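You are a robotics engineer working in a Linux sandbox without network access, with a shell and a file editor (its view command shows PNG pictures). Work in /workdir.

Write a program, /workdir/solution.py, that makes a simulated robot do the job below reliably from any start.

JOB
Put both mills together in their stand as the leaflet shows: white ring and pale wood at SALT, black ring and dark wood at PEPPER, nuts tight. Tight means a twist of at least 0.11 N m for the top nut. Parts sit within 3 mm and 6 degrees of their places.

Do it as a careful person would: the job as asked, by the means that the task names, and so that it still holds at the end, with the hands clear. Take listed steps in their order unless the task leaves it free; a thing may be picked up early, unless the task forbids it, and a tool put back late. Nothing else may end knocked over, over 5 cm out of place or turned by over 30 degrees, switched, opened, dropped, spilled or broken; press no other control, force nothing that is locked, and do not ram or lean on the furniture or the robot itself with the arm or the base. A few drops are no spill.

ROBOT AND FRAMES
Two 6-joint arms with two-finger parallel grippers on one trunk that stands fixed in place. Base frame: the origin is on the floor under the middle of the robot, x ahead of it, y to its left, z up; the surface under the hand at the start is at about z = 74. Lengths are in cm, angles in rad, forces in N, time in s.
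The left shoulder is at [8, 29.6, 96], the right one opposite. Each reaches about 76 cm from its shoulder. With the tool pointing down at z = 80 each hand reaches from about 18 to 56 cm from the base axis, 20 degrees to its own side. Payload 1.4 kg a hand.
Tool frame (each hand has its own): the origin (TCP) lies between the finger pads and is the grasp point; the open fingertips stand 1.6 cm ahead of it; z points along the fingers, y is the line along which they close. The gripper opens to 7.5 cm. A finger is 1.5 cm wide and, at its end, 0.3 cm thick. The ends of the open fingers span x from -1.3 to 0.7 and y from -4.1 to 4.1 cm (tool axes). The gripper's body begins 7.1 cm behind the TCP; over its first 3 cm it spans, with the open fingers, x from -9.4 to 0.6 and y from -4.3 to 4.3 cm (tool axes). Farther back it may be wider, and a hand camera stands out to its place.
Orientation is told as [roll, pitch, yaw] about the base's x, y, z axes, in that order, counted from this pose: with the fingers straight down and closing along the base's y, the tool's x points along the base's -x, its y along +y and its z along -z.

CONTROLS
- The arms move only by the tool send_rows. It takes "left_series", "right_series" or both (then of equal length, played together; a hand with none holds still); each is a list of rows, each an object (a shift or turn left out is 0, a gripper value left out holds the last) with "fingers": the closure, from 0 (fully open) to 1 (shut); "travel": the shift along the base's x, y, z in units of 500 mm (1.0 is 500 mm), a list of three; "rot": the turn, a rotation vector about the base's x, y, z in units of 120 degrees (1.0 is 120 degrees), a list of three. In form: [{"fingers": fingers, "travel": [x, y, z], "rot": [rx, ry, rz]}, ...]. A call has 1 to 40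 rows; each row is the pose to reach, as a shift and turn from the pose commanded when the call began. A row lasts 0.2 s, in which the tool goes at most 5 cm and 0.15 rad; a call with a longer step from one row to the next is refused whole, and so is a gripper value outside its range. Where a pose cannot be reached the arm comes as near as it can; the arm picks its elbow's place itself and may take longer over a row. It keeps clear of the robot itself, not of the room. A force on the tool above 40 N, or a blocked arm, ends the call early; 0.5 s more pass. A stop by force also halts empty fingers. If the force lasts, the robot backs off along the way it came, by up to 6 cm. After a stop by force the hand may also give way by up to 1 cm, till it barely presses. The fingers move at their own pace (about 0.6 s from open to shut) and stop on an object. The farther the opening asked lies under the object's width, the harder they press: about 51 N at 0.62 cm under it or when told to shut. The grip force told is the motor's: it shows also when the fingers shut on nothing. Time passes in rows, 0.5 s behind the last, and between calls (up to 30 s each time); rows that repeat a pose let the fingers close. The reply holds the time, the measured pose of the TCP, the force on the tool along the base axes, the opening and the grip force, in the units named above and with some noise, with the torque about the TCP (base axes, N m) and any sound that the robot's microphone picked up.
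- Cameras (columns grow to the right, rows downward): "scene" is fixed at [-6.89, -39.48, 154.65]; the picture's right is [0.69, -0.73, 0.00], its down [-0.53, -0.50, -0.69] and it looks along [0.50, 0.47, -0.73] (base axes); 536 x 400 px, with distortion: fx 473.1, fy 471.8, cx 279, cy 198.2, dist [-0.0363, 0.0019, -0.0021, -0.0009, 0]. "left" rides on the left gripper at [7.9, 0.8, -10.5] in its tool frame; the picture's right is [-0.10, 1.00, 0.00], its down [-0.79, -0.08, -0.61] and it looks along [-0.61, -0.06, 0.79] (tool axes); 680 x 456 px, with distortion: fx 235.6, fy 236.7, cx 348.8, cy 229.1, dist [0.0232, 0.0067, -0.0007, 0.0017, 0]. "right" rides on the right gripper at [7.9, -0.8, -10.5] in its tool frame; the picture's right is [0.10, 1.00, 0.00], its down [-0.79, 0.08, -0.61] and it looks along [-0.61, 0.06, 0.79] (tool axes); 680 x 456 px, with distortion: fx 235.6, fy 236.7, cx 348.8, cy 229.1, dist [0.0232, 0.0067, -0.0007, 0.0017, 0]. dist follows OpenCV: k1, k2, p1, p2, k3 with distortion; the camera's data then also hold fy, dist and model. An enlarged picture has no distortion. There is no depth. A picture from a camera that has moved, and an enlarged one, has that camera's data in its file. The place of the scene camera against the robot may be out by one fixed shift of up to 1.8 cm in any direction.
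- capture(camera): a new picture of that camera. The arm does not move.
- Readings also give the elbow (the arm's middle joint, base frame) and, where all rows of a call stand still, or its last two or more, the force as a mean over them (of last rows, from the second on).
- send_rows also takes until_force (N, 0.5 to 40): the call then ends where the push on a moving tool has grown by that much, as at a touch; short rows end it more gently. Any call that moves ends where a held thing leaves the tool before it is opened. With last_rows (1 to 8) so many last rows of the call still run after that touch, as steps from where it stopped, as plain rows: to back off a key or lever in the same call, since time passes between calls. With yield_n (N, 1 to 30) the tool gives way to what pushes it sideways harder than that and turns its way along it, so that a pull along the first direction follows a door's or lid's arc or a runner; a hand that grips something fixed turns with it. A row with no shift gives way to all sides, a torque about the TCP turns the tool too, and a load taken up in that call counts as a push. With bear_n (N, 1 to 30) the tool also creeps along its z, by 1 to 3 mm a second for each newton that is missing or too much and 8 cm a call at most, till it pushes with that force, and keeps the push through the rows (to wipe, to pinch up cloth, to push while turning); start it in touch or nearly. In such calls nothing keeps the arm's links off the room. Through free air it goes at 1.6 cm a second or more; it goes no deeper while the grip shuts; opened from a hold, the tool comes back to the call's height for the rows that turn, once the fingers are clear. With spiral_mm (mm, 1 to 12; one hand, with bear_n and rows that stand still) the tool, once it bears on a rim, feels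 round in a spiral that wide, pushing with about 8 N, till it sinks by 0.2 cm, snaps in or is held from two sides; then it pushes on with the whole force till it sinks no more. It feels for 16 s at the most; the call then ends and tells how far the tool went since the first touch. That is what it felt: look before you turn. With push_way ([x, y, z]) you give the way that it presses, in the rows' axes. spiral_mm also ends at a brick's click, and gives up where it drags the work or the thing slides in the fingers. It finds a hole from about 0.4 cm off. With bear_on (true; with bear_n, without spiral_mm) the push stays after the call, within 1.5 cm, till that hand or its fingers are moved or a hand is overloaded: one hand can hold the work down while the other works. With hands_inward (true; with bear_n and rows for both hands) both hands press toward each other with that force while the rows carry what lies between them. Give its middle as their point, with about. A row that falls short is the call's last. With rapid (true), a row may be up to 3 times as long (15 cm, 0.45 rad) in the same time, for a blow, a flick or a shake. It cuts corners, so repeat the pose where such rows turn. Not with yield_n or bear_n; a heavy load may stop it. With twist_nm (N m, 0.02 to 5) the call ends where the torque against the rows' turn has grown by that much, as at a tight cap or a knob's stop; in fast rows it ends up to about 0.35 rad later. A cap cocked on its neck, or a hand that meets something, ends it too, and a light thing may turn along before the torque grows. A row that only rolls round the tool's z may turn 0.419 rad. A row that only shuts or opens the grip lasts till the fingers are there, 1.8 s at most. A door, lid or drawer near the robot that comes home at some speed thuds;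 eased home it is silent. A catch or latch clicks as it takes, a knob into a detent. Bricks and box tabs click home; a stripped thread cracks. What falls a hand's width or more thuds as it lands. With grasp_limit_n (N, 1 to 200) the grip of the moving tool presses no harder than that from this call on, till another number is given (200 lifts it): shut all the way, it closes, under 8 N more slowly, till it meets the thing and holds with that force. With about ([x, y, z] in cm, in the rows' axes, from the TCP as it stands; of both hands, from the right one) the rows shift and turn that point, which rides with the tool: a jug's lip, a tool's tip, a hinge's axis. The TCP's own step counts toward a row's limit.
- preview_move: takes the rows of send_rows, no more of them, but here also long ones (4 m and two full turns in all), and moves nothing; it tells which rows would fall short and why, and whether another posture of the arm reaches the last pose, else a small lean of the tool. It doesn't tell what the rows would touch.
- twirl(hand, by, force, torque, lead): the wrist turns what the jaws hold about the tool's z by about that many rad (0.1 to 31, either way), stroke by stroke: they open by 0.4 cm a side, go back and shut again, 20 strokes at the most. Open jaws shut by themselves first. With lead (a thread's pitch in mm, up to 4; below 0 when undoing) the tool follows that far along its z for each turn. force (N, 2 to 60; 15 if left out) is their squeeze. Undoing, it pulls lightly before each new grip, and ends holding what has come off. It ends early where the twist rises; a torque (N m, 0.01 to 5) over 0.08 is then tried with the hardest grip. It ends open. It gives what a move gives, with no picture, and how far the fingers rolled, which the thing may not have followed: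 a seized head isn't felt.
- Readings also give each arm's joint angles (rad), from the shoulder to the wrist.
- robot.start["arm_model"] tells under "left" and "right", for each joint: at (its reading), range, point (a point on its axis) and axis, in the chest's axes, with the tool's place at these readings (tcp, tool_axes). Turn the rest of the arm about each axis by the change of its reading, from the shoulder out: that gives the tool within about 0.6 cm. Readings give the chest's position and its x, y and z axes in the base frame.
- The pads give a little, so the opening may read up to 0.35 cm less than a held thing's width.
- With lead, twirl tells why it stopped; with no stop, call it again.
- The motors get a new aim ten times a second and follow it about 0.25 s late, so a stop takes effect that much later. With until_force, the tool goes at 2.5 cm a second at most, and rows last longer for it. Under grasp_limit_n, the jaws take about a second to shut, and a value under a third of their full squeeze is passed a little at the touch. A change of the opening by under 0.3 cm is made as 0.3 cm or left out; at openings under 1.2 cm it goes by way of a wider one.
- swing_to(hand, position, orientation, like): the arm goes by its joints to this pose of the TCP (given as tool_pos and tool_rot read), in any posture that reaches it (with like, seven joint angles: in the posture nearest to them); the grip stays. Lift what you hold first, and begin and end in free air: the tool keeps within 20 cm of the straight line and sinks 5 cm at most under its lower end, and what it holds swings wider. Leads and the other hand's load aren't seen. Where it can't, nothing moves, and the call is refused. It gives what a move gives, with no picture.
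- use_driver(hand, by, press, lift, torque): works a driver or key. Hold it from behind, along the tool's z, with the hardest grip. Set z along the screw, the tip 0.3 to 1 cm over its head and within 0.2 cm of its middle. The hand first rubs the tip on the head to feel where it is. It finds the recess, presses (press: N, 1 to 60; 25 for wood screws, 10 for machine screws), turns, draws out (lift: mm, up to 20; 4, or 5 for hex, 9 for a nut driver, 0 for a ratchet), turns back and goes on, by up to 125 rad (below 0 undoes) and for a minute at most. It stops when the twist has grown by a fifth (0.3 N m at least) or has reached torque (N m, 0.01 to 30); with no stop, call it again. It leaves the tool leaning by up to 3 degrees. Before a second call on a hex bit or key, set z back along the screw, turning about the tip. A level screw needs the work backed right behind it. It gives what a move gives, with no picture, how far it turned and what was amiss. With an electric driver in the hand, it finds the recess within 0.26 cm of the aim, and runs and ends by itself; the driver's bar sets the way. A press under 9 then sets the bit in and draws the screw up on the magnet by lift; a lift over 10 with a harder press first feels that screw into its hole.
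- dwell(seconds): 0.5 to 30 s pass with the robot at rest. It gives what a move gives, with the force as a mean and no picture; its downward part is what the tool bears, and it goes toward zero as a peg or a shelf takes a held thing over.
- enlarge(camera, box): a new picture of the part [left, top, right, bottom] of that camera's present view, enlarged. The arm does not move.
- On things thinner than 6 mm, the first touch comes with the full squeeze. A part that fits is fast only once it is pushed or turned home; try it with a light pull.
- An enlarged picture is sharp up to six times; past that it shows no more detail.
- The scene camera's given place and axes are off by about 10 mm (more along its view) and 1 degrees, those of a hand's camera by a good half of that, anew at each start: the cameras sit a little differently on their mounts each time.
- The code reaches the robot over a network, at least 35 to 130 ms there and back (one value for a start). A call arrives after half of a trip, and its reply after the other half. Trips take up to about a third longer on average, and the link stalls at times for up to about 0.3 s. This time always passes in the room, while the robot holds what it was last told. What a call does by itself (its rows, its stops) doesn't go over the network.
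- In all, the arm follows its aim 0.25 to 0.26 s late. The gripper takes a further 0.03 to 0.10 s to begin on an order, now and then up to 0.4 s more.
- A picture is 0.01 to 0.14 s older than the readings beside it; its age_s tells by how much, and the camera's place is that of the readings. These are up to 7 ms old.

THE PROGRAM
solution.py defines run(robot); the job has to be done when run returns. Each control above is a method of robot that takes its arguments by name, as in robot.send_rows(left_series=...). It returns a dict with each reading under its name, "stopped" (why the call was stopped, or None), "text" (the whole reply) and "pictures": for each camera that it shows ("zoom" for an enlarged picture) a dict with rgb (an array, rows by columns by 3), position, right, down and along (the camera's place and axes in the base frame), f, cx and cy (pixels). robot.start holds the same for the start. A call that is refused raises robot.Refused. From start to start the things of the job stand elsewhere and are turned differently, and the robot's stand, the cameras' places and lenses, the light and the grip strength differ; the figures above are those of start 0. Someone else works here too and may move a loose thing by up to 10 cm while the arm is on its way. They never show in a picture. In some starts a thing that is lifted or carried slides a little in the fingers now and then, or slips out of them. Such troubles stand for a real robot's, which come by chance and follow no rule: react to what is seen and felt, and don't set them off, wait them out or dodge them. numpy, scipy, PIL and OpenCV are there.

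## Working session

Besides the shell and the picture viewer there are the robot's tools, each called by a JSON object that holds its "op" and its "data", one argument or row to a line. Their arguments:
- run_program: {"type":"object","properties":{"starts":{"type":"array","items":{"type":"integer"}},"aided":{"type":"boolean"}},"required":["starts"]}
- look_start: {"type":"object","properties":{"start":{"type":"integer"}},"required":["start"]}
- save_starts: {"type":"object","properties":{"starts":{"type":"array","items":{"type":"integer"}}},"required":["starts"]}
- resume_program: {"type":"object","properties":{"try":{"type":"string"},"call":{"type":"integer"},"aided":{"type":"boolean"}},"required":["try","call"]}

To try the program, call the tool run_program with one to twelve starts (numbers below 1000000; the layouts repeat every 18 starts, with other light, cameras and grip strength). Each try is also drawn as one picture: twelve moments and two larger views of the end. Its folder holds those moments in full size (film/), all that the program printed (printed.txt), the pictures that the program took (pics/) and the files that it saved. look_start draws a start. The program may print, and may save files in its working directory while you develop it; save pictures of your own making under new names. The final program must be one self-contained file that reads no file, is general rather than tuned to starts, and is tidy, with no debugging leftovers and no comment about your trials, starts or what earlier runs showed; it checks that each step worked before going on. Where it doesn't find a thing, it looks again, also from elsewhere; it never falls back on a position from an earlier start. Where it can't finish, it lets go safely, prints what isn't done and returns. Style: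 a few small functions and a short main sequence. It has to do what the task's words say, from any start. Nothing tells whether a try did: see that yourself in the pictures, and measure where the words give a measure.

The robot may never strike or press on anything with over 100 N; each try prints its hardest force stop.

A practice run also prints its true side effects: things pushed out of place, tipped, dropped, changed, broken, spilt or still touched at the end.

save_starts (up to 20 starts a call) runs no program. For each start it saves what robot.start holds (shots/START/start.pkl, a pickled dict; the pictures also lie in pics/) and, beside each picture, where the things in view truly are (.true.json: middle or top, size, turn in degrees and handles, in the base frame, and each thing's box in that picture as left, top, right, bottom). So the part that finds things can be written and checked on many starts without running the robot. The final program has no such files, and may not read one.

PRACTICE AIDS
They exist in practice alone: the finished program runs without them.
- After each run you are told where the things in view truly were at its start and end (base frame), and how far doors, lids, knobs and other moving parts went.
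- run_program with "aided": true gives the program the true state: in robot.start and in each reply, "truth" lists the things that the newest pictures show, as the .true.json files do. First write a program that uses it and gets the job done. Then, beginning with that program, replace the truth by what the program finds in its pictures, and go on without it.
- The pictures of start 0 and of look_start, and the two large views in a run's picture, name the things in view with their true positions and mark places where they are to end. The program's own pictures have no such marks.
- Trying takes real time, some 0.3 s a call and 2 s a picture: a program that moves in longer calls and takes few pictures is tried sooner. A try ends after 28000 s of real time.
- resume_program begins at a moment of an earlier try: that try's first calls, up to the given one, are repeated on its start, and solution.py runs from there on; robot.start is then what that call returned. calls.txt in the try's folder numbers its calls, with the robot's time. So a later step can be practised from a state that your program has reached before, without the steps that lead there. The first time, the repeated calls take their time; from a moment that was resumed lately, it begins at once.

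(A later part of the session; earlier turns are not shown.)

```bash
cd /workdir && python3 dev/report.py 032 2>&1 | head -60; ls runs/032_start136; grep -nE "TEXT|TROUBLE|ON_TIP|INSPECT|NUDGE|TOSS" runs/032_start136/log.txt | cut -c1-260 | tail -60
```

```text
== 032_start126 yaw err 0.1 votes 3.01 | [ 719 p254 1266.2] END real 1591 | picks 17 replans 2 gates 10 strokes 2 settlefail 0 | salt mill is together and tight. pepper mill is together and tight.
     [ 177 p 78  273.4] TEXT DROP flip ring from [42.62 12.71 82.37] tilt 115.0
     [ 180 p 78  277.8] TROUBLE dropped on purpose @ ['add_part', 'put_in', 'toss']
     [ 234 p107  375.2]     b [106] RING round 2 q [0.78] d [ 0.03  0.3  -0.03] turn 180 all [0.63, 0.64, 0.78]
     [ 240 p109  395.3]   INSPECT True ring foot [40.37 10.03 75.6 ] ax [ 0. -0.]
     [ 265 p116  475.8]   INSPECT True ring foot [ 36.99 -30.9   75.9 ] ax [ 0.3 57.3] | err [-0.33 -0.26  0.  ] z 73.5 tilt 90 yaw 0.0
     [ 460 p164  757.4] TEXT DROP edge head from [59.97 24.94 77.39] tilt 49.0
     [ 463 p164  761.8] TROUBLE dropped on purpose @ ['add_part', 'put_in', 'toss']
     [ 518 p193  860.1]     b [192] HEAD round 2 q [0.91] d [0.08 0.46 0.07] turn 180 all [0.49, 0.51, 0.91]
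     [ 524 p195  885.1]   INSPECT True head foot [66.44 18.47 78.4 ] ax [0. 0.] | err [-0.09 -0.08  0.  ] z 74.0 tilt 180 yaw 137.0
     [ 551 p202  970.9]   INSPECT True head foot [38.49 57.91 76.54] ax [-40.1  40.9] | err [ 0.02  0.03 -0.02] z 73.1 tilt 90 yaw -135.0
     [ 605 p219 1059.6] TEXT MISS by [-0.6   0.03  0.  ]
     [ 619 p224 1069.7] TEXT MISS by [ 0.6  -0.04  0.  ]
== 032_start127 yaw err -0.5 votes -3.15 | [ 685 p263 1193.2] END real 1287 | picks 13 replans 1 gates 8 strokes 2 settlefail 0 | salt mill is together and tight. pepper mill is together and tight.
     [ 319 p113  459.0] TEXT DROP side head from [ 35.19 -10.95  76.74] tilt 72.0
     [ 322 p113  463.4] TROUBLE dropped on purpose @ ['add_part', 'put_in', 'toss']
     [ 376 p142  570.3]     b [141] HEAD round 2 q [0.97] d [0.26 0.11 0.11] turn 33 all [0.47, 0.48, 0.97]
     [ 383 p144  601.2]   INSPECT True head foot [ 34.15 -10.15  74.53] ax [-26.9  18.1] | err [-0.46  0.17  0.04] z 72.6 tilt 33 yaw 120.0
     [ 506 p180  800.4] TEXT DROP stand nut from [40.54  1.76 76.47] tilt 1.0
     [ 509 p180  804.8] TROUBLE dropped on purpose @ ['add_part', 'put_in', 'toss']
     [ 566 p210  921.9]   INSPECT False nut foot [73.41  4.11 75.08] ax [-28.1  49.9] | err [ 28.29  -1.39 -15.82] z 90.0 tilt 0 yaw 9.0
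     [ 572 p212  947.3]     b [210, 211] NUT round 2 q [0.39 0.44] d [ 0.15 -0.11 -0.11] turn 65 all [0.16, 0.24, 0.39]
     [ 572 p212  947.3]   INSPECT False nut foot [74.19  5.   75.69] ax [-46.7   0. ] | err [ 28.78  -1.28 -15.73] z 90.0 tilt 0 yaw 9.0
== 032_start128 yaw err 0.2 votes -3.40 | [ 684 p261 1290.8] END real 1430 | picks 13 replans 1 gates 8 strokes 2 settlefail 1 | salt mill is together and tight. pepper mill is together and tight.
     [ 200 p 86  332.9] TEXT DROP side ring from [ 42.35 -12.32  76.23] tilt 67.0
     [ 203 p 86  337.6] TROUBLE dropped on purpose @ ['add_part', 'put_in', 'toss']
     [ 455 p166  739.6] TEXT DROP standside nut from [39.13  3.38 77.86] tilt 63.0
     [ 458 p166  744.3] TROUBLE dropped on purpose @ ['add_part', 'put_in', 'toss']
     [ 515 p196  869.3]   INSPECT False nut foot [73.    2.13 75.08] ax [-26.8  50.7] | err [32.83  0.46 -1.92] z 75.7 tilt 90 yaw -160.0
     [ 623 p244 1117.0]     b [243] NUT round 2 q [0.85] d [-0.03 -0.05 -0.02] turn 90 all [0.43, 0.48, 0.85]
     [ 630 p246 1143.6]   INSPECT True nut foot [39.51  3.45 77.07] ax [ 19.4 -53.9] | err [0.06 0.14 0.07] z 75.7 tilt 90 yaw -160.0
== 032_start129 yaw err -0.1 votes -3.09 | [ 747 p279 1351.0] END real 1842 | picks 16 replans 1 gates 11 strokes 2 settlefail 0 | salt mill is together and tight. pepper mill is together and tight.
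     [ 105 p 57  168.2]     b [56] SPINDLE round 2 q [0.85] d [-0.49  0.   -1.56] turn 1 all [0.61, 0.63, 0.85]
     [ 137 p 68  220.9] TEXT DROP edge spindle from [58.56 21.37 77.17] tilt 61.0
     [ 140 p 68  225.3] TROUBLE dropped on purpose @ ['add_part', 'put_in', 'toss']
     [ 191 p 96  316.8]   INSPECT True spindle foot [67.5  31.57 75.73] ax [-49.9  27.5] | err [ 0.02  0.24 -0.23] z 71.8 tilt 96 yaw -112.0 myyaw -19.0
     [ 197 p 98  368.9]   INSPECT True spindle foot [67.49 31.54 75.71] ax [-49.8  27.5] | err [ 0.01  0.21 -0.25] z 71.8 tilt 96 yaw -112.0 myyaw -19.0
     [ 211 p103  420.2]     b [102] SPINDLE round 2 q [0.89] d [ 2.   -1.02  0.59] turn 6 all [0.72, 0.75, 0.89]
     [ 237 p111  466.6] TROUBLE the spindle's foot was not made out @ ['add_part', 'put_in', 'put_in', 'find_square']
     [ 485 p187  804.8] TEXT DROP edge head from [51.73 12.4  78.35] tilt 64.0
     [ 488 p187  809.3] TROUBLE dropped on purpose @ ['add_part', 'put_in', 'toss']
     [ 543 p216  919.5]     b [215] HEAD round 2 q [0.91] d [-0.3   0.34  0.3 ] turn 59 all [0.38, 0.38, 0.91]
     [ 549 p218  945.5]   INSPECT True head foot [50.74 11.83 75.38] ax [  2.2 -49. ] | err [-0.04  0.07  0.02] z 72.6 tilt 59 yaw 174.0
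     [ 689 p260 1251.5] TEXT MISS by [-0.57 -0.19  0.  ]
     [ 703 p265 1262.3] TEXT MISS by [0.57 0.19 0.  ]
== 032_start131 yaw err -0.3 votes 3.42 | [ 630 p230 1045.5] END real 1181 | picks 13 replans 0 gates 9 strokes 2 settlefail 0 | salt mill is together and tight. pepper mill is together and tight.
     [ 170 p 78  268.7] TEXT DROP stand ring from [47.84  1.4  76.39] tilt 3.0
     [ 173 p 78  273.1] TROUBLE dropped on purpose @ ['add_part', 'put_in', 'toss']
     [ 230 p108  381.8]   INSPECT True ring foot [48.25  1.46 76.  ] ax [0. 0.] | err [ 0.16 -0.16  0.  ] z 76.0 tilt 0 yaw -128.0
     [ 348 p136  538.5] TEXT DROP edge barrel from [36.56  1.55 78.8 ] tilt 58.0
     [ 351 p136  542.9] TROUBLE dropped on purpose @ ['add_part', 'put_in', 'toss']
     [ 407 p166  655.8]   INSPECT True barrel foot [ 31.71 -21.53  76.75] ax [ 56.3 -10.4] | err [-0.36 -0.24  0.  ] z 72.8 tilt 92 yaw 81.0
     [ 414 p168  683.7]   INSPECT True barrel foot [ 31.74 -21.35  76.75] ax [ 56.3 -10.2] | err [-0.33 -0.04  0.  ] z 72.8 tilt 92 yaw 81.0
== 032_start132 yaw err -0.3 votes 3.29 | [1059 p411 1956.9] END real 2187 | picks 19 replans 2 gates 11 strokes 2 settlefail 0 | salt mill is together and tight. pepper mill is together and tight.
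     [ 223 p 91  329.3] STOPPED send_rows stopped in row 4 (left hand): the held thing left the tool; the commanded pose is now the measured one
     [ 223 p 91  329.3] TROUBLE the left arm was stopped (stopped in row 4 (left hand): the held thing left the tool; the commanded pose is now the measured one) @ ['add_part', 'pick_up', 'lift', 'move', 'follow', 'drive', 'drive', 'se
     [ 289 p124  442.5] TEXT DROP flip ring from [26.9   5.48 85.38] tilt 115.0
     [ 292 p124  447.2] TROUBLE dropped on purpose @ ['add_part', 'put_in', 'toss']
     [ 347 p154  552.2]   INSPECT True ring foot [40.88 -5.   75.78] ax [-25.6  51.3] | err [-0.11  0.11 -0.03] z 73.5 tilt 90 yaw 27.0
     [ 353 p156  604.5]   INSPECT True ring foot [40.93 -4.94 75.78] ax [-25.5  51.3] | err [-0.06  0.18 -0.02] z 73.5 tilt 90 yaw 27.0
calls.txt
film
film.png
log.pkl
log.txt
pics
printed.txt
solution.py
73:[ 171 p 78  279.9] TEXT DROP edge ring from [46.75 12.02 78.  ] tilt 53.0
74:[ 174 p 78  284.5] TROUBLE dropped on purpose @ ['add_part', 'put_in', 'toss']
93:[ 235 p109  420.6]   INSPECT True ring foot [46.93 11.86 75.2 ] ax [-38.4  -6.4] | err [ 0.03 -0.11 -0.11] z 73.9 tilt 43 yaw 16.0
168:[ 384 p145  675.2] TROUBLE the head is not where it was @ ['add_part', 'pick_up', 'lose']
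189:[ 451 p178  808.5] TEXT DROP standside head from [49.44 20.78 80.75] tilt 61.0
190:[ 454 p178  813.2] TROUBLE dropped on purpose @ ['add_part', 'put_in', 'toss']
217:[ 585 p244 1142.5]   INSPECT True head foot [49.71 21.45 76.44] ax [31.3 -1.6] | err [ 0.04  0.1  -0.02] z 74.6 tilt 33 yaw -113.0
222:[ 591 p246 1167.8]   INSPECT True head foot [49.7  21.46 76.43] ax [31.3 -1.6] | err [ 0.03  0.11 -0.03] z 74.6 tilt 33 yaw -113.0
224:[ 591 p246 1167.8]   NUDGE?  head foot [49.7  21.46 76.43] ax [31.3 -1.6] | err [ 0.03  0.11 -0.03] z 74.6 tilt 33 yaw -113.0
225:[ 597 p246 1224.7] NUDGE True head -> [56.19 24.39 78.41]
226:[ 597 p246 1224.7] TROUBLE the head for the salt mill had to be pushed @ ['add_part']
240:[ 650 p274 1319.0]   NUDGE?  head foot [56.09 20.38 75.97] ax [-0.  0.] | err [ 1.11 -0.5  -0.43] z 75.4 tilt 90 yaw -113.0
241:[ 650 p274 1319.0] NUDGE False head -> [56.09 20.38 78.33]
242:[ 650 p274 1319.0] TROUBLE the head for the salt mill is out of reach @ ['add_part']
256:[ 701 p302 1439.8]   NUDGE?  head foot [55.27 20.64 75.94] ax [ 0. -0.] | err [ 0.3  -0.24 -0.46] z 75.4 tilt 90 yaw -113.0
257:[ 701 p302 1439.8] NUDGE False head -> [55.27 20.64 78.31]
258:[ 701 p302 1439.8] TROUBLE the head for the salt mill is out of reach @ ['add_part']
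272:[ 752 p330 1560.7]   NUDGE?  head foot [55.25 20.65 76.01] ax [-0.  0.] | err [ 0.27 -0.23 -0.39] z 75.4 tilt 90 yaw -113.0
273:[ 752 p330 1560.7] NUDGE False head -> [55.25 20.65 78.38]
274:[ 752 p330 1560.7] TROUBLE the head for the salt mill is out of reach @ ['add_part']
288:[ 803 p358 1680.9]   NUDGE?  head foot [55.25 20.65 76.  ] ax [ 0. -0.] | err [ 0.27 -0.23 -0.4 ] z 75.4 tilt 90 yaw -113.0
289:[ 803 p358 1680.9] NUDGE False head -> [55.25 20.65 78.36]
290:[ 803 p358 1680.9] TROUBLE the head for the salt mill is out of reach @ ['add_part']
304:[ 854 p386 1801.3]   NUDGE?  head foot [55.18 20.58 76.  ] ax [-0. -0.] | err [ 0.21 -0.31 -0.4 ] z 75.4 tilt 90 yaw -113.0
305:[ 854 p386 1801.3] NUDGE False head -> [55.18 20.58 78.37]
306:[ 854 p386 1801.3] TROUBLE the head for the salt mill is out of reach @ ['add_part']
320:[ 905 p414 1921.9]   NUDGE?  head foot [55.25 20.72 76.  ] ax [-0. -0.] | err [ 0.28 -0.16 -0.4 ] z 75.4 tilt 90 yaw -113.0
321:[ 905 p414 1921.9] NUDGE False head -> [55.25 20.72 78.37]
322:[ 905 p414 1921.9] TROUBLE the head for the salt mill is out of reach @ ['add_part']
```

```bash
cd /workdir && cat src/78_choose.py src/86_fetch.py src/90_main.py
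```

```text
# ---------------------------------------------------------------- choosing holds and places
# A table of ease has an entry for each hold and each of the TURNS of the hand round the part's axis.

TURNS = rad(np.arange(0, 360, 7.5))
QUARTER, BACK_OFF, LIFT, IMPOSSIBLE, EASIEST = 12, 5.5, 2.5, -9.0, 4.7


def hiding(arm, poses, obstacles):
    """How much the things hide from the camera, at each row of poses, what is between the fingers at its first."""
    aim = poses[:, :1, None, :3, 3]
    sights = aim + unit((poses @ arm.mount)[:, :, None, :3, 3] - aim) * np.arange(2.5, 11, 2)[:, None]
    return np.clip(0.7 - obstacles.distance(np.pad(sights, ((0, 0), (0, 0), (0, 0), (0, 1))), table=False), 0, 1).sum(1)


def ease(arm, way, grips, opening, obstacles):
    """How easy it is to take a part along the way with each of the grips (its poses in the tool's frame) and to
    back off at the end with open fingers, judged by the gaps to things and to the arm's limits, and by the camera's
    view; level jaws are best."""
    poses = way @ spin(2, TURNS)[:, None] @ inv(grips)[:, None, None]
    poses = np.concatenate([poses, poses[:, :, -1:] @ shift(z=-BACK_OFF * np.array([0.5, 1]))], 2)
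    table, rows = np.full(poses.shape[:2], IMPOSSIBLE), (poses[..., 0, 2, 2] < 0) & (abs(poses[..., 0, 2, 1]) < 0.56)
    rows &= joint_angles(arm.side, poses)[1].min(-1) > -3
    if rows.any():
        q, room = joint_room(arm, poses[rows])
        rows[rows], q, room = room.min(1) > 0, q[room.min(1) > 0], room[room.min(1) > 0].min(1)
    if rows.any():
        gaps = clearance(arm, poses[rows], hand_balls(opening), obstacles, q).min(1)
        score = 1.6 + 0.3 * np.minimum(room, 2) + np.minimum(gaps, 2.5) - 0.3 * np.minimum(q[:, 0, 5] ** 2, 3)
        score -= 3 * poses[rows][:, 0, 2, 1] ** 2 + hiding(arm, poses[rows][:, -3:], obstacles)
        table[rows] = np.where(gaps > 0.45, np.maximum(score, 0.1), IMPOSSIBLE)
    return table


def grips_of(holds):
    return np.array([hold.pose for hold in holds])


def ease_at(bench, arm, part, place, grips):
    """The ease of taking the part up from that place, or of putting it down there."""
    return ease(arm, shift(z=np.array([LIFT, 0])) @ place, grips, part.kind.opening, bench.obstacles([part]))


def lowest(kind, grip):
    """How low the foot can be taken; with a ring, the spindle's tip would meet the gripper's body."""
    return max(kind.seat, TIP + 0.6 + (grip[2, 3] - Fingers.BASE) / grip[2, 2]) if kind is RINGS else kind.seat


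def clockwise_run(table):
    """For each entry, how many follow each other clockwise from it on through which the hand can go."""
    return np.cumprod([np.roll(table, k, -1) > 0 for k in range(19)], 0).sum(0)


def ease_in(bench, arm, part, mill, grips):
    """The ease of putting the part into the mill. A nut has to be given its first turn too."""
    kind, obstacles, tables = part.kind, bench.obstacles([part, *mill.parts.values()]), []
    for grip in grips:
        heights = np.linspace(kind.entry + 2, lowest(kind, grip), 4)
        tables.append(ease(arm, bench.in_mill(mill, heights), grip[None], kind.opening, obstacles)[0])
    if kind is NUTS:
        run = clockwise_run(np.array(tables))
        return np.where(run > 4, tables + 0.15 * np.minimum(run - 11, 0), IMPOSSIBLE)
    return np.array(tables)


class Move:
    """The best way to carry a part with one grip, given both arms' tables of ease for taking and putting.
    With a period, the hand's turn round the part has to be the same at both ends but for so many entries."""

    def __init__(self, bench, part, takes, puts, place, period=1):
        holds, self.part, self.place = part.kind.holds[:puts.shape[1]], part, place
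        takes, puts = takes[:, :len(holds)], np.tile(puts.reshape(2, len(holds), -1, period).max(2), len(TURNS) // period)
        scores = np.minimum(takes, puts) + 0.2 * np.maximum(takes, puts) - np.array([[hold.cost] for hold in holds])
        scores[np.minimum(takes, puts) < 0] = IMPOSSIBLE
        side, hold, turn = np.unravel_index(scores.argmax(), scores.shape)
        self.arm, self.hold, self.score = bench.arms[side], holds[hold], scores.max()
        self.grip = self.hold.pose @ spin(2, -TURNS[turn])

    def __bool__(self):
        return bool(self.score > IMPOSSIBLE)


def free_places(bench, part, near, lying=False):
    """Poses in which the part can stand or lie on the table with room round it, the nearest to the point first."""
    spots = grid(np.arange(22, 64, 5.0), np.arange(-60, 61, 6.0), [0.0])
    reach = np.min([norm(spots[:, :2] - shoulder[:2], axis=1) for shoulder in SHOULDERS.values()], 0)
    on_table = sample(blur(bench.table, 5 / CELL), (spots[None, :, :2] - CELLS[0, 0]) / CELL)[0] > 0.5
    spots = spots[on_table & (reach > 28) & (reach < 58)]
    spots = spots[np.argsort(norm(spots[:, :2] - near[:2], axis=1))]
    if lying:
        places = (upright(spots[:, None], rad(np.arange(0, 360, 45))) @ part.kind.shape.lying()).reshape(-1, 4, 4)
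    else:
        places = shift(*(spots + TABLE * UP).T)
    return places[bench.room_round(part, places) > 3]


def best_of(moves, good=5.0):
    """The first good one of the moves, else the best."""
    best = None
    for move in moves:
        if move and move.score > good:
            return move
        if move and (best is None or move.score > best.score):
            best = move
    return best


def ease_of_all(bench, part, place):
    return np.array([ease_at(bench, arm, part, place, grips_of(part.kind.holds)) for arm in bench.arms])


def effort(kind, tables):
    """From tables of ease, the effort of one step with each arm and hold."""
    best = np.full((*tables.shape[:-2], len(kind.holds)), IMPOSSIBLE)
    best[..., :tables.shape[-2]] = tables.max(-1)
    return np.where(best > 0, 1 + (EASIEST - best) ** 2 / 2 + [hold.cost for hold in kind.holds], np.inf)


def some(places, count):
    """So many of the places, taken the more thinly the later they come."""
    return places[np.unique((np.linspace(0, 1, count) ** 1.5 * (len(places) - 1)).astype(int))] if len(places) else places


def choose(bench, part, mill):
    """The next move for the part: into the mill, else to the first of the places on the table by way of which it
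    gets there with the least effort, being taken in another way at each."""
    kind, here = part.kind, ease_of_all(bench, part, part.pose)
    into = np.array([ease_in(bench, arm, part, mill, grips_of(kind.mill_holds)) for arm in bench.arms])
    direct = Move(bench, part, here, into, None, QUARTER if kind is SPINDLES else 1)
    if direct.score > 3 or here.max() < 0:
        return direct
    places, tables, between = [], [], (part.foot + bench.socket(mill)) / 2
    for lying, count in ((False, 20), (True, 60)):
        places += list(some(free_places(bench, part, between, lying), count))
        tables += [ease_of_all(bench, part, place) for place in places[len(tables):]]
        steps, onward = effort(kind, np.array(tables)), np.full(len(places), np.inf)
        for _ in range(4):
            in_hand = np.minimum(effort(kind, into), (steps + onward[:, None, None]).min(0))
            onward = (steps + in_hand).min((1, 2))
        totals = (effort(kind, here) + steps).min((1, 2)) + onward
        if totals.min() < 10 or direct:
            break
    if totals.min() >= ((effort(kind, here) + effort(kind, into)).min() if direct else np.inf):
        return direct
    return Move(bench, part, here, tables[totals.argmin()], places[totals.argmin()])


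def make_room(bench, part):
    """A move that takes a neighbour away from the part."""
    others = [other for kind in KINDS for other in bench.loose(kind) if other is not part and norm(other.middle - part.middle) < 15]
    for other in sorted(others, key=lambda other: norm(other.middle - part.middle)):
        here, places = ease_of_all(bench, other, other.pose), free_places(bench, other, other.foot, not other.stands)
        places = places[norm(places[:, :3, 3] - part.middle, axis=1) > 22]
        move = best_of(Move(bench, other, here, ease_of_all(bench, other, place), place) for place in some(places, 20))
        if move:
            return move
    return None


# ---------------------------------------------------------------- fetching a nut from beyond the fingers' reach

def in_reach(bench, nut, place):
    """How easily the nut could be taken from that place once the other parts are off the table."""
    obstacles = bench.obstacles([part for part in bench.parts if part is nut or part.kind is not NUTS])
    return max(ease(arm, place[None], grips_of(NUTS.mill_holds), NUTS.opening, obstacles).max() for arm in bench.arms)


def is_far(bench, nut):
    reach = min(norm((nut.foot - shoulder)[:2]) for shoulder in SHOULDERS.values())
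    return nut.stands and reach > 64 and not bench.over_stand(nut.foot) and in_reach(bench, nut, nut.pose) < 0


def drag_way(start, end):
    """A barrel's poses: down over the point start, along the table to the point end, and up."""
    return shift(*np.transpose([start + 3 * UP, start, (start + end) / 2, end, end + 3 * UP]))


def drag_ease(bench, arm, barrel, nut, end, grips):
    return ease(arm, drag_way(nut.foot, end), grips, BARRELS.opening, bench.obstacles([barrel, nut]))


def drags(bench, nut):
    """Moves that take a barrel so that it can pull the nut to a place where the fingers get at it."""
    grips, takes = grips_of(BARRELS.holds), [(barrel, ease_of_all(bench, barrel, barrel.pose)) for barrel in bench.loose(BARRELS)]
    for length, heading in grid([7, 10, 13], rad(np.arange(90, 271, 15))):
        end = nut.foot + length * np.array([np.cos(heading), np.sin(heading), 0])
        if in_reach(bench, nut, shift(*(end + unit(nut.foot - end) * 2.5))) < 3:
            continue
        for barrel, here in takes:
            room = bench.room_round(barrel, shift(*np.linspace(nut.foot, end, 8).T), [nut])
            if room[0] > -0.5 and room.min() > min(room[0] - 0.1, 1.2) and room[-1] > 1.2:
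                yield Move(bench, barrel, here, np.array([drag_ease(bench, arm, barrel, nut, end, grips) for arm in bench.arms]), end)


def take_off(bench, mill):
    """Takes the topmost part off the mill and puts it aside."""
    part = mill.parts[KINDS[len(mill.parts) - 1]]
    ways = np.array([ease_in(bench, arm, part, mill, grips_of(part.kind.mill_holds)) for arm in bench.arms])
    part.pose = bench.in_mill(mill, part.kind.seat)
    move = Move(bench, part, ways, ways, None)
    if move and pick_up(bench, move):
        mill.parts.popitem()
        put_aside(bench, move.arm)


def fetch(bench, nut):
    """Sets a barrel over the nut like a cup, pulls it closer, and puts the barrel back."""
    if not inspect(bench, nut):
        bench.lose(nut)
    if not is_far(bench, nut):
        return
    if not bench.loose(BARRELS):
        return take_off(bench, min(bench.mills, key=lambda mill: len(mill.parts)))
    move = best_of(drags(bench, nut))
    if not move:
        raise Trouble("the nut is out of reach")
    arm, barrel, home = move.arm, move.part, move.part.pose
    if not pick_up(bench, move):
        return
    table = drag_ease(bench, arm, barrel, nut, move.place, arm.in_hand[None])[0]
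    if table.max() > 0:
        way = drag_way(nut.foot, move.place) @ spin(2, TURNS[table.argmax()])
        bench.go(arm, arm.holding(way[0]))
        check_grip(bench, arm)
        arm.settle(arm.holding(way[0]), arm.in_hand[:3, 3], 0.15)
        above = lower(arm, shift(z=-0.5) @ way[1]) - 0.5
        if above < 0.8:
            arm.move(arm.holding(shift(z=above + 0.1) @ way[3]), 0.5, touching=True)
            nut.pose = shift(*(move.place + 0.85 * unit(nut.foot - move.place)))
        arm.move(shift(z=3) @ arm.pose, 0.6)
    set_down(bench, arm, [home, *free_places(bench, barrel, home[:3, 3])])


# ---------------------------------------------------------------- pushing a part that no hand can take

def pushes(bench, arm, part, step):
    """The ways, best first, on which the shut fingers go down behind the part and push it by the step."""
    shape, balls, body = part.kind.shape, hand_balls(0), placed_balls(part.pose, part.kind.balls)
    back, rise, pan, tilt, roll = np.random.default_rng(0).uniform(
        [0.6, 0, -0.9, 0, -1.8], [2 + shape.height / shape.radius / 2, 0.8, 0.9, 1.5, 1.8], (3000, 5)).T
    tips = np.r_[part.heart[:2], body[:, 2].min()] + shape.radius * (rise[:, None] * UP - back[:, None] * unit(step))
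    tools = hand_pose(tips, np.arctan2(*(part.heart - SHOULDERS[arm.side])[1::-1]) + pan, tilt) @ spin(2, roll)
    starts = tools[:, None] @ shift(z=-Fingers.TIP - np.array([BACK_OFF, 2, 0]))
    ways = np.concatenate([starts, shift(*np.outer(step, [0.3, 0.6, 1])) @ starts[:, 2:]], 1)
    usable = (joint_room(arm, ways)[1].min(1) > -0.2) & (tips[:, 2] > TABLE + 0.4)
    ways, scores = ways[usable], -(back + 2 * rise + 0.2 * abs(roll))[usable]
    if not len(ways):
        return ways
    gaps = np.minimum(clearance(arm, ways, balls, bench.obstacles([part])).min(1),
                      Obstacles([], [], body).distance(placed_balls(ways[:, :3], balls)).min(1))
    order = np.argsort(-scores - np.minimum(gaps, 1.2))
    return ways[order[gaps[order] > 0.45]]


def helpful_steps(bench, part):
    """The steps along the table, best first, that are clear for the part and end where a hand can take it."""
    steps = []
    for length, heading in grid([7, 11, 15], rad(np.arange(0, 360, 15))):
        step = length * np.array([np.cos(heading), np.sin(heading), 0])
        places = shift(*np.outer(step, np.linspace(0, 1, 8))) @ part.pose
        room = bench.room_round(part, places)
        if room.min() > min(room[0] - 0.3, 1):
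            steps.append((ease_of_all(bench, part, places[-2]).max() - 0.08 * length, step))
    return [step for score, step in sorted(steps, key=lambda entry: -entry[0]) if score > 0]


def nudge(bench, part):
    """Pushes the part towards a place where a hand can take it; tells whether there was a way to."""
    for step, arm in product([] if bench.on_axis(part.foot) else helpful_steps(bench, part), bench.arms):
        for way in pushes(bench, arm, part, step)[:1]:
            bench.park(arm.other)
            arm.open_to(0)
            bench.go(arm, way[0])
            arm.move(way[2])
            arm.move(way[-1], 0.5, touching=True)
            arm.move(shift(*step - 2 * unit(step)) @ way[0])
            part.pose = shift(*step - unit(step)) @ part.pose
            return True
    return False


# ---------------------------------------------------------------- the job

def is_stuck(bench, mill, part, views):
    """Looks for the part on its way down the mill's axis."""
    guesses = [Guess(part.kind.shape, bench.in_mill(mill, height), spread(0.25, 0.25, 0.4, 0.08, 0.08, 0.03))
               for height in np.arange(part.kind.seat + 0.5, part.kind.entry + 0.5)]
    for guess in guesses:
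        part.pose = guess.pose
        bench.measure(views, guess)
    best = max(guesses, key=lambda guess: np.mean(guess.qualities))
    part.pose = best.pose
    return min(best.qualities) > Guess.SURE and best.quality > Guess.GOOD


def take_stock(bench, mill):
    """Sees how far the mill has got; the topmost part tells. One that is stuck counts as a loose part."""
    mill.parts = {kind: Part(kind, mill.pale if kind in COLOURED else None, bench.in_mill(mill, kind.seat))
                  for kind in KINDS[:mill.begun]}
    bench.parts = [part for part in bench.parts if norm((part.foot - bench.socket(mill))[:2]) > 2] + list(mill.parts.values())
    for kind, part in reversed(list(mill.parts.items())):
        span = kind.entry + kind.shape.height - kind.seat
        views = views_of(bench, part.foot + span / 2 * UP, span + 4)
        if not views:
            raise Trouble(f"there is no view of the {mill.name} mill")
        if sits(bench, mill, part, views):
            return
        del mill.parts[kind]
        mill.tight = False
        if is_stuck(bench, mill, part, views):
            return
        bench.parts.remove(part)


def survey(bench):
    """Looks over the table for the leaflet and all the parts; if one is missing, from elsewhere too."""
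    views = overview(bench, 0)
    if bench.table is None:
        bench.table = bare_map(views, TABLE + 0.2)
        bench.leaflet = leaflet_in(bench.table)
    recheck_stand(bench, views)
    for mill in bench.mills:
        if mill.begun:
            take_stock(bench, mill)
    bench.parts = [part for part in bench.parts if bench.on_axis(part.foot) or part.stands and likeness(bench, views, part) > 0.66]
    gather(bench, views)
    if bench.missing():
        round_stand = carry(bench.stand, grid([-13, 0, 13], [-8, 8], [-1]))
        gather(bench, overview(bench, 14) + [view for spot in round_stand for view in views_of(bench, spot, 28)])
    bench.known = True


def free_hands(bench):
    """Puts down what the hands still hold, and takes them away from the things."""
    for arm in bench.arms:
        if arm.held and arm.width > arm.held.kind.width / 2:
            lift(bench, arm)
            put_aside(bench, arm)
        arm.held = None
        if arm.read("gripper_force") > 3:
            arm.relax()
            arm.open_to(arm.width + 2)
        backs = [pose for pose in arm.pose @ shift(z=np.array([-10, -BACK_OFF])) if bench.is_free(arm, pose)]
        if backs and arm.pose[2, 3] < 94:
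            bench.try_to_go(arm, backs[0])
        bench.park(arm)


def add_part(bench, mill, kind):
    """Takes a part of that kind to the mill, or one step towards that."""
    parts = [part for part in bench.loose(kind) if part.pale in (None, mill.pale)]
    if not parts:
        mill.begun = len(mill.parts) + 1  # so that it is sought in the mill too
        raise Trouble(f"no {kind.name} for the {mill.name} mill was found")
    for part in parts:
        if bench.is_elusive(part) and nudge(bench, part):
            raise Trouble(f"the {kind.name} had to be pushed into better view")
        if not (part.stands or bench.on_axis(part.foot) or inspect(bench, part)):
            bench.lose(part)
    moves = list(filter(None, (choose(bench, part, mill) for part in parts)))
    moves = moves or list(filter(None, (make_room(bench, part) for part in parts)))
    if not moves:
        pushed = any(nudge(bench, part) for part in parts)
        raise Trouble(f"the {kind.name} for the {mill.name} mill " + ("had to be pushed" if pushed else "is out of reach"))
    move = max(moves, key=lambda move: move.score + 2 * (move.place is None))
    if not pick_up(bench, move):
        return
    if move.place is not None:
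        set_down(bench, move.arm, [move.place])
    elif not put_in(bench, move.arm, mill):
        put_aside(bench, move.arm)


def next_step(bench):
    """Does the next thing that is to be done, in the leaflet's order. Tells True once all is seen to be done."""
    if bench.stand is None:
        return calibrate(bench)
    if not bench.known:
        free_hands(bench)
        return survey(bench)
    far = [nut for nut in bench.loose(NUTS) if is_far(bench, nut)]
    for kind in KINDS:
        for mill in bench.mills:
            if kind not in mill.parts:
                return fetch(bench, far[0]) if far and kind not in (SPINDLES, RINGS) else add_part(bench, mill, kind)
            if kind is NUTS and not mill.tight:
                return screw_on(bench, mill)
    for mill in bench.mills:
        take_stock(bench, mill)
    return all(mill.tight for mill in bench.mills)


def run(robot):
    bench, troubles = Bench(robot), 0
    for arm in bench.arms:
        measure_mount(arm)
    for _ in range(80):
        try:
            if troubles > 15 or next_step(bench):
                break
        except (Trouble, robot.Refused) as trouble:
            print(f"Looking again: {trouble}.")
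            bench.known, troubles = False, troubles + 1
    try:
        free_hands(bench)
    except (Trouble, robot.Refused) as trouble:
        print(f"The hands are not clear: {trouble}.")
    for mill in bench.mills:
        lacking = [kind.name for kind in KINDS if kind not in mill.parts] + ["tightening"] * (not mill.tight)
        print(f"The {mill.name} mill " + (f"lacks: {', '.join(lacking)}." if lacking else "is together and tight."))
```

View /workdir/runs/032_start136/film.png

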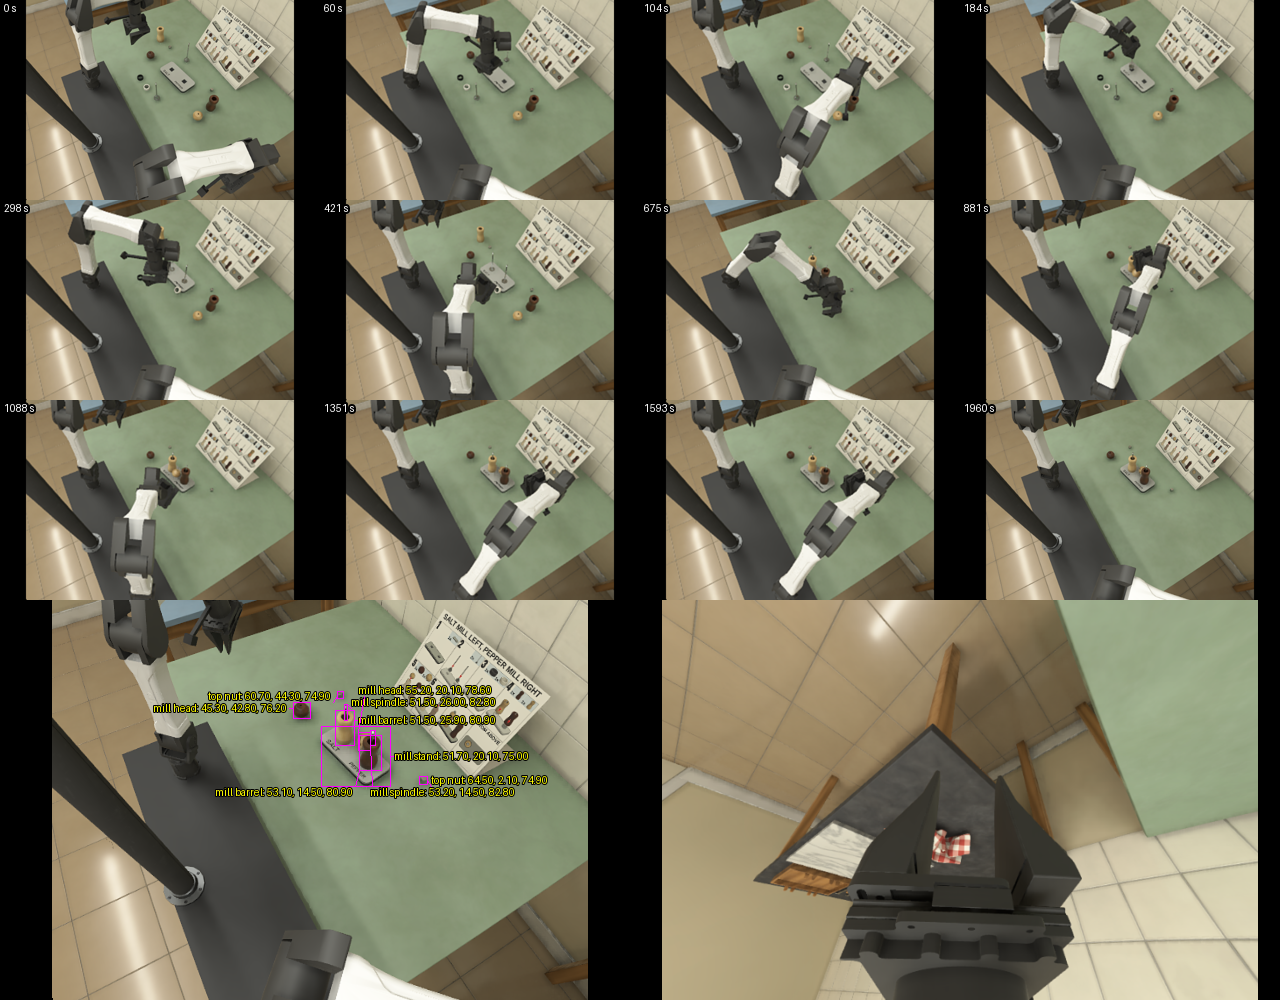

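```bash
cd /workdir && sed -n 186,262p runs/032_start136/log.txt | cut -c1-230; echo; grep -nE "TEXT|TROUBLE|ON_TIP|NUDGE" runs/032_start132/log.txt | cut -c1-260
```

```text
[ 445 p177  794.4]   locate 0.93 head foot [49.69 -2.63 74.01] ax [0.1 0.1] | err [ 0.22 -0.21  0.01] z 74.0 tilt 0 yaw -33.0
[ 450 p178  800.3]     b [177] HEAD round 0 q [0.91] d [ 0.02 -0.03  0.09] turn 0 all [0.91, 0.91]
[ 450 p178  800.3]   grip    head foot [49.57 -2.6  76.44] ax [ 0.4 -0.2] | err [ 0.21 -0.19  0.14] z 76.3 tilt 1 yaw -33.0 | w 5.1 F [ 0  0 -1]
[ 451 p178  808.5] TEXT DROP standside head from [49.44 20.78 80.75] tilt 61.0
[ 454 p178  813.2] TROUBLE dropped on purpose @ ['add_part', 'put_in', 'toss']
[ 493 p202  861.0]     m [182, 179, 184, 193] STAND q[0.92 0.98 0.94 0.96] d[-0.06 -0.07 -0.  ]
[ 495 p202  868.6]    watch True left [42.61 23.09 92.5 ]
[ 498 p203  880.6]    watch True right [47.23 15.14 95.22]
[ 499 p204  880.6]     m [202, 203] BARREL q[0.93 0.9 ] d[0.03 0.1  0.  ]
[ 499 p204  880.6]   sits True barrel foot [51.1 26.7 76. ] ax [0. 0.] | err [-0.17  0.02  0.  ] z 76.0 tilt 0 yaw -90.0
[ 499 p204  880.6] STOCK salt 3 -> 3
[ 501 p204  893.1]    watch True left [44.03 17.42 93.48]
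[ 504 p205  904.4]    watch True right [50.86  5.28 92.22]
[ 505 p206  904.4]     m [204, 205] BARREL q[0.91 0.83] d[0.03 0.16 0.07]
[ 505 p206  904.4]   sits True barrel foot [53.03 15.26 76.  ] ax [0. 0.] | err [ 0.16 -0.02  0.  ] z 76.0 tilt 0 yaw -45.0
[ 505 p206  904.4] STOCK pepper 3 -> 3
[ 545 p230  972.6]    watch True left [26.69 43.13 92.22]
[ 548 p231  987.0]    watch True right [29.9  21.41 92.16]
[ 551 p232  999.5]    watch True left [42.34 45.82 92.07]
[ 554 p233 1012.4]    watch True right [34.02 20.74 97.4 ]
[ 557 p234 1026.9]    watch True left [34.91 41.6  92.  ]
[ 560 p235 1039.9]    watch True right [30.01 13.25 91.99]
[ 563 p236 1051.8]    watch True left [50.63 44.19 91.92]
[ 566 p237 1064.6]    watch True right [42.04 14.1  92.8 ]
[ 569 p238 1077.2]    watch True left [37.14 28.74 92.08]
[ 572 p239 1088.1]    watch True right [31.97  0.39 92.01]
[ 575 p240 1101.2]    watch True left [43.97 -6.24 91.94]
[ 578 p241 1113.2]    watch True right [ 55.7  -11.42  92.44]
[ 581 p242 1130.6]    watch True left [35.17 28.91 92.23]
[ 584 p243 1142.5]    watch True right [38.83  7.64 92.55]
[ 585 p244 1142.5]     b [242, 243] HEAD round 0 q [0.97 0.92] d [-0.07  0.13  0.03] turn 0 all [0.92, 0.92]
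[ 585 p244 1142.5]   INSPECT True head foot [49.71 21.45 76.44] ax [31.3 -1.6] | err [ 0.04  0.1  -0.02] z 74.6 tilt 33 yaw -113.0
[ 585 p244 1142.5] SURVEY [('nu', 60.1, 44.9), ('heD', 44.8, 43.6), ('nu', 64.3, 3.1), ('sp', 51.1, 26.7), ('riP', 51.1, 26.7), ('baP', 51.1, 26.7), ('sp', 53.0, 15.3), ('riD', 53.0, 15.3), ('baD', 53.0, 15.3), ('heP', 49.7, 21.4,
[ 587 p244 1155.1]    watch True left [35.1  29.   92.31]
[ 590 p245 1167.8]    watch True right [38.85  7.88 92.47]
[ 591 p246 1167.8]     b [244, 245] HEAD round 0 q [0.97 0.93] d [-0.01  0.01 -0.01] turn 0 all [0.93, 0.93]
[ 591 p246 1167.8]   INSPECT True head foot [49.7  21.46 76.43] ax [31.3 -1.6] | err [ 0.03  0.11 -0.03] z 74.6 tilt 33 yaw -113.0
[ 591 p246 1167.8] MAKE_ROOM head False
[ 591 p246 1167.8]   NUDGE?  head foot [49.7  21.46 76.43] ax [31.3 -1.6] | err [ 0.03  0.11 -0.03] z 74.6 tilt 33 yaw -113.0
[ 597 p246 1224.7] NUDGE True head -> [56.19 24.39 78.41]
[ 597 p246 1224.7] TROUBLE the head for the salt mill had to be pushed @ ['add_part']
[ 638 p270 1276.0]     m [250, 247, 252, 261] STAND q[0.8  0.93 0.93 0.98] d[-0.09 -0.   -0.  ]
[ 640 p270 1283.4]    watch True left [42.61 23.17 92.44]
[ 643 p271 1295.3]    watch True right [47.35 15.17 95.22]
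[ 644 p272 1295.3]     m [270, 271] BARREL q[0.94 0.91] d[ 0.04 -0.02 -0.01]
[ 644 p272 1295.3]   sits True barrel foot [51.1 26.7 76. ] ax [0. 0.] | err [-0.17  0.02  0.  ] z 76.0 tilt 0 yaw -90.0
[ 644 p272 1295.3] STOCK salt 3 -> 3
[ 646 p272 1307.8]    watch True left [44.06 17.48 93.68]
[ 649 p273 1319.0]    watch True right [50.76  5.15 92.3 ]
[ 650 p274 1319.0]     m [272, 273] BARREL q[0.91 0.8 ] d[0.03 0.18 0.09]
[ 650 p274 1319.0]   sits True barrel foot [53.03 15.26 76.  ] ax [0. 0.] | err [ 0.16 -0.02  0.  ] z 76.0 tilt 0 yaw -45.0
[ 650 p274 1319.0] STOCK pepper 3 -> 3
[ 650 p274 1319.0] SURVEY [('nu', 60.1, 44.9), ('heD', 44.9, 43.6), ('nu', 64.2, 3.0), ('sp', 51.1, 26.7), ('riP', 51.1, 26.7), ('baP', 51.1, 26.7), ('sp', 53.0, 15.3), ('riD', 53.0, 15.3), ('baD', 53.0, 15.3), ('heP', 56.1, 20.4)
[ 650 p274 1319.0] MAKE_ROOM head False
[ 650 p274 1319.0]   NUDGE?  head foot [56.09 20.38 75.97] ax [-0.  0.] | err [ 1.11 -0.5  -0.43] z 75.4 tilt 90 yaw -113.0
[ 650 p274 1319.0] NUDGE False head -> [56.09 20.38 78.33]
[ 650 p274 1319.0] TROUBLE the head for the salt mill is out of reach @ ['add_part']
[ 689 p298 1396.8]     m [278, 275, 280, 289] STAND q[0.91 0.97 0.97 0.97] d[-0.11 -0.01 -0.  ]
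[ 691 p298 1404.2]    watch True left [42.58 23.03 92.57]
[ 694 p299 1416.0]    watch True right [47.32 15.06 95.25]
[ 695 p300 1416.0]     m [298, 299] BARREL q[0.93 0.89] d[ 0.03  0.06 -0.01]
[ 695 p300 1416.0]   sits True barrel foot [51.1 26.7 76. ] ax [0. 0.] | err [-0.17  0.02  0.  ] z 76.0 tilt 0 yaw -90.0
[ 695 p300 1416.0] STOCK salt 3 -> 3
[ 697 p300 1428.5]    watch True left [44.05 17.54 93.5 ]
[ 700 p301 1439.8]    watch True right [50.77  5.28 92.16]
[ 701 p302 1439.8]     m [300, 301] BARREL q[0.91 0.85] d[0.03 0.17 0.07]
[ 701 p302 1439.8]   sits True barrel foot [53.03 15.26 76.  ] ax [0. 0.] | err [ 0.16 -0.02  0.  ] z 76.0 tilt 0 yaw -45.0
[ 701 p302 1439.8] STOCK pepper 3 -> 3
[ 701 p302 1439.8] SURVEY [('nu', 60.1, 44.9), ('heD', 44.8, 43.6), ('nu', 64.2, 3.0), ('heP', 55.3, 20.6), ('sp', 51.1, 26.7), ('riP', 51.1, 26.7), ('baP', 51.1, 26.7), ('sp', 53.0, 15.3), ('riD', 53.0, 15.3), ('baD', 53.0, 15.3)
[ 701 p302 1439.8] MAKE_ROOM head False
[ 701 p302 1439.8]   NUDGE?  head foot [55.27 20.64 75.94] ax [ 0. -0.] | err [ 0.3  -0.24 -0.46] z 75.4 tilt 90 yaw -113.0
[ 701 p302 1439.8] NUDGE False head -> [55.27 20.64 78.31]
[ 701 p302 1439.8] TROUBLE the head for the salt mill is out of reach @ ['add_part']
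[ 740 p326 1517.5]     m [306, 303, 308, 317] STAND q[0.91 0.97 0.97 0.97] d[-0.11 -0.03 -0.  ]
[ 742 p326 1525.0]    watch True left [42.67 23.06 92.45]
[ 745 p327 1536.9]    watch True right [47.44 15.19 95.26]
[ 746 p328 1536.9]     m [326, 327] BARREL q[0.93 0.9 ] d[ 0.04  0.04 -0.01]

94:[ 223 p 91  329.3] TROUBLE the left arm was stopped (stopped in row 4 (left hand): the held thing left the tool; the commanded pose is now the measured one) @ ['add_part', 'pick_up', 'lift', 'move', 'follow', 'drive', 'drive', 'send']
115:[ 289 p124  442.5] TEXT DROP flip ring from [26.9   5.48 85.38] tilt 115.0
116:[ 292 p124  447.2] TROUBLE dropped on purpose @ ['add_part', 'put_in', 'toss']
138:[ 353 p156  604.5]   NUDGE?  ring foot [40.93 -4.94 75.78] ax [-25.5  51.3] | err [-0.06  0.18 -0.02] z 73.5 tilt 90 yaw 27.0
139:[ 358 p156  633.5] NUDGE True ring -> [36.33 -8.47 75.78]
140:[ 358 p156  633.5] TROUBLE the ring for the pepper mill had to be pushed @ ['add_part']
244:[ 608 p227 1043.3] TROUBLE the head would not go home @ ['add_part', 'put_in', 'put_in', 'push_home']
274:[ 690 p262 1202.8] TROUBLE the right arm was stopped (stopped in row 5 (right hand): the held thing left the tool; the commanded pose is now the measured one) @ ['add_part', 'put_in', 'put_in', 'go', 'try_to_go', 'travel', 'follow', 'drive', 'drive', 'send
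338:[ 827 p316 1457.5] TROUBLE the left arm was stopped (stopped in row 14 (left hand): the held thing left the tool; the commanded pose is now the measured one) @ ['add_part', 'put_in', 'toss', 'try_to_go', 'travel', 'follow', 'drive', 'drive', 'send']
367:[ 904 p354 1579.5]    ON_TIP True [-0.08  0.01 -0.63]
381:[ 920 p358 1622.2]   NUDGE?  nut foot [60.22 12.74 75.08] ax [-46.4 -33.6] | err [ 0.37  0.01 -0.02] z 73.5 tilt 89 yaw 125.0
382:[ 926 p358 1656.6] NUDGE True nut -> [56.48 17.39 75.08]
383:[ 926 p358 1656.6] TROUBLE the nut for the pepper mill had to be pushed @ ['add_part']
435:[1041 p406 1898.3]    ON_TIP True [ 0.08 -0.11 -0.56]
```

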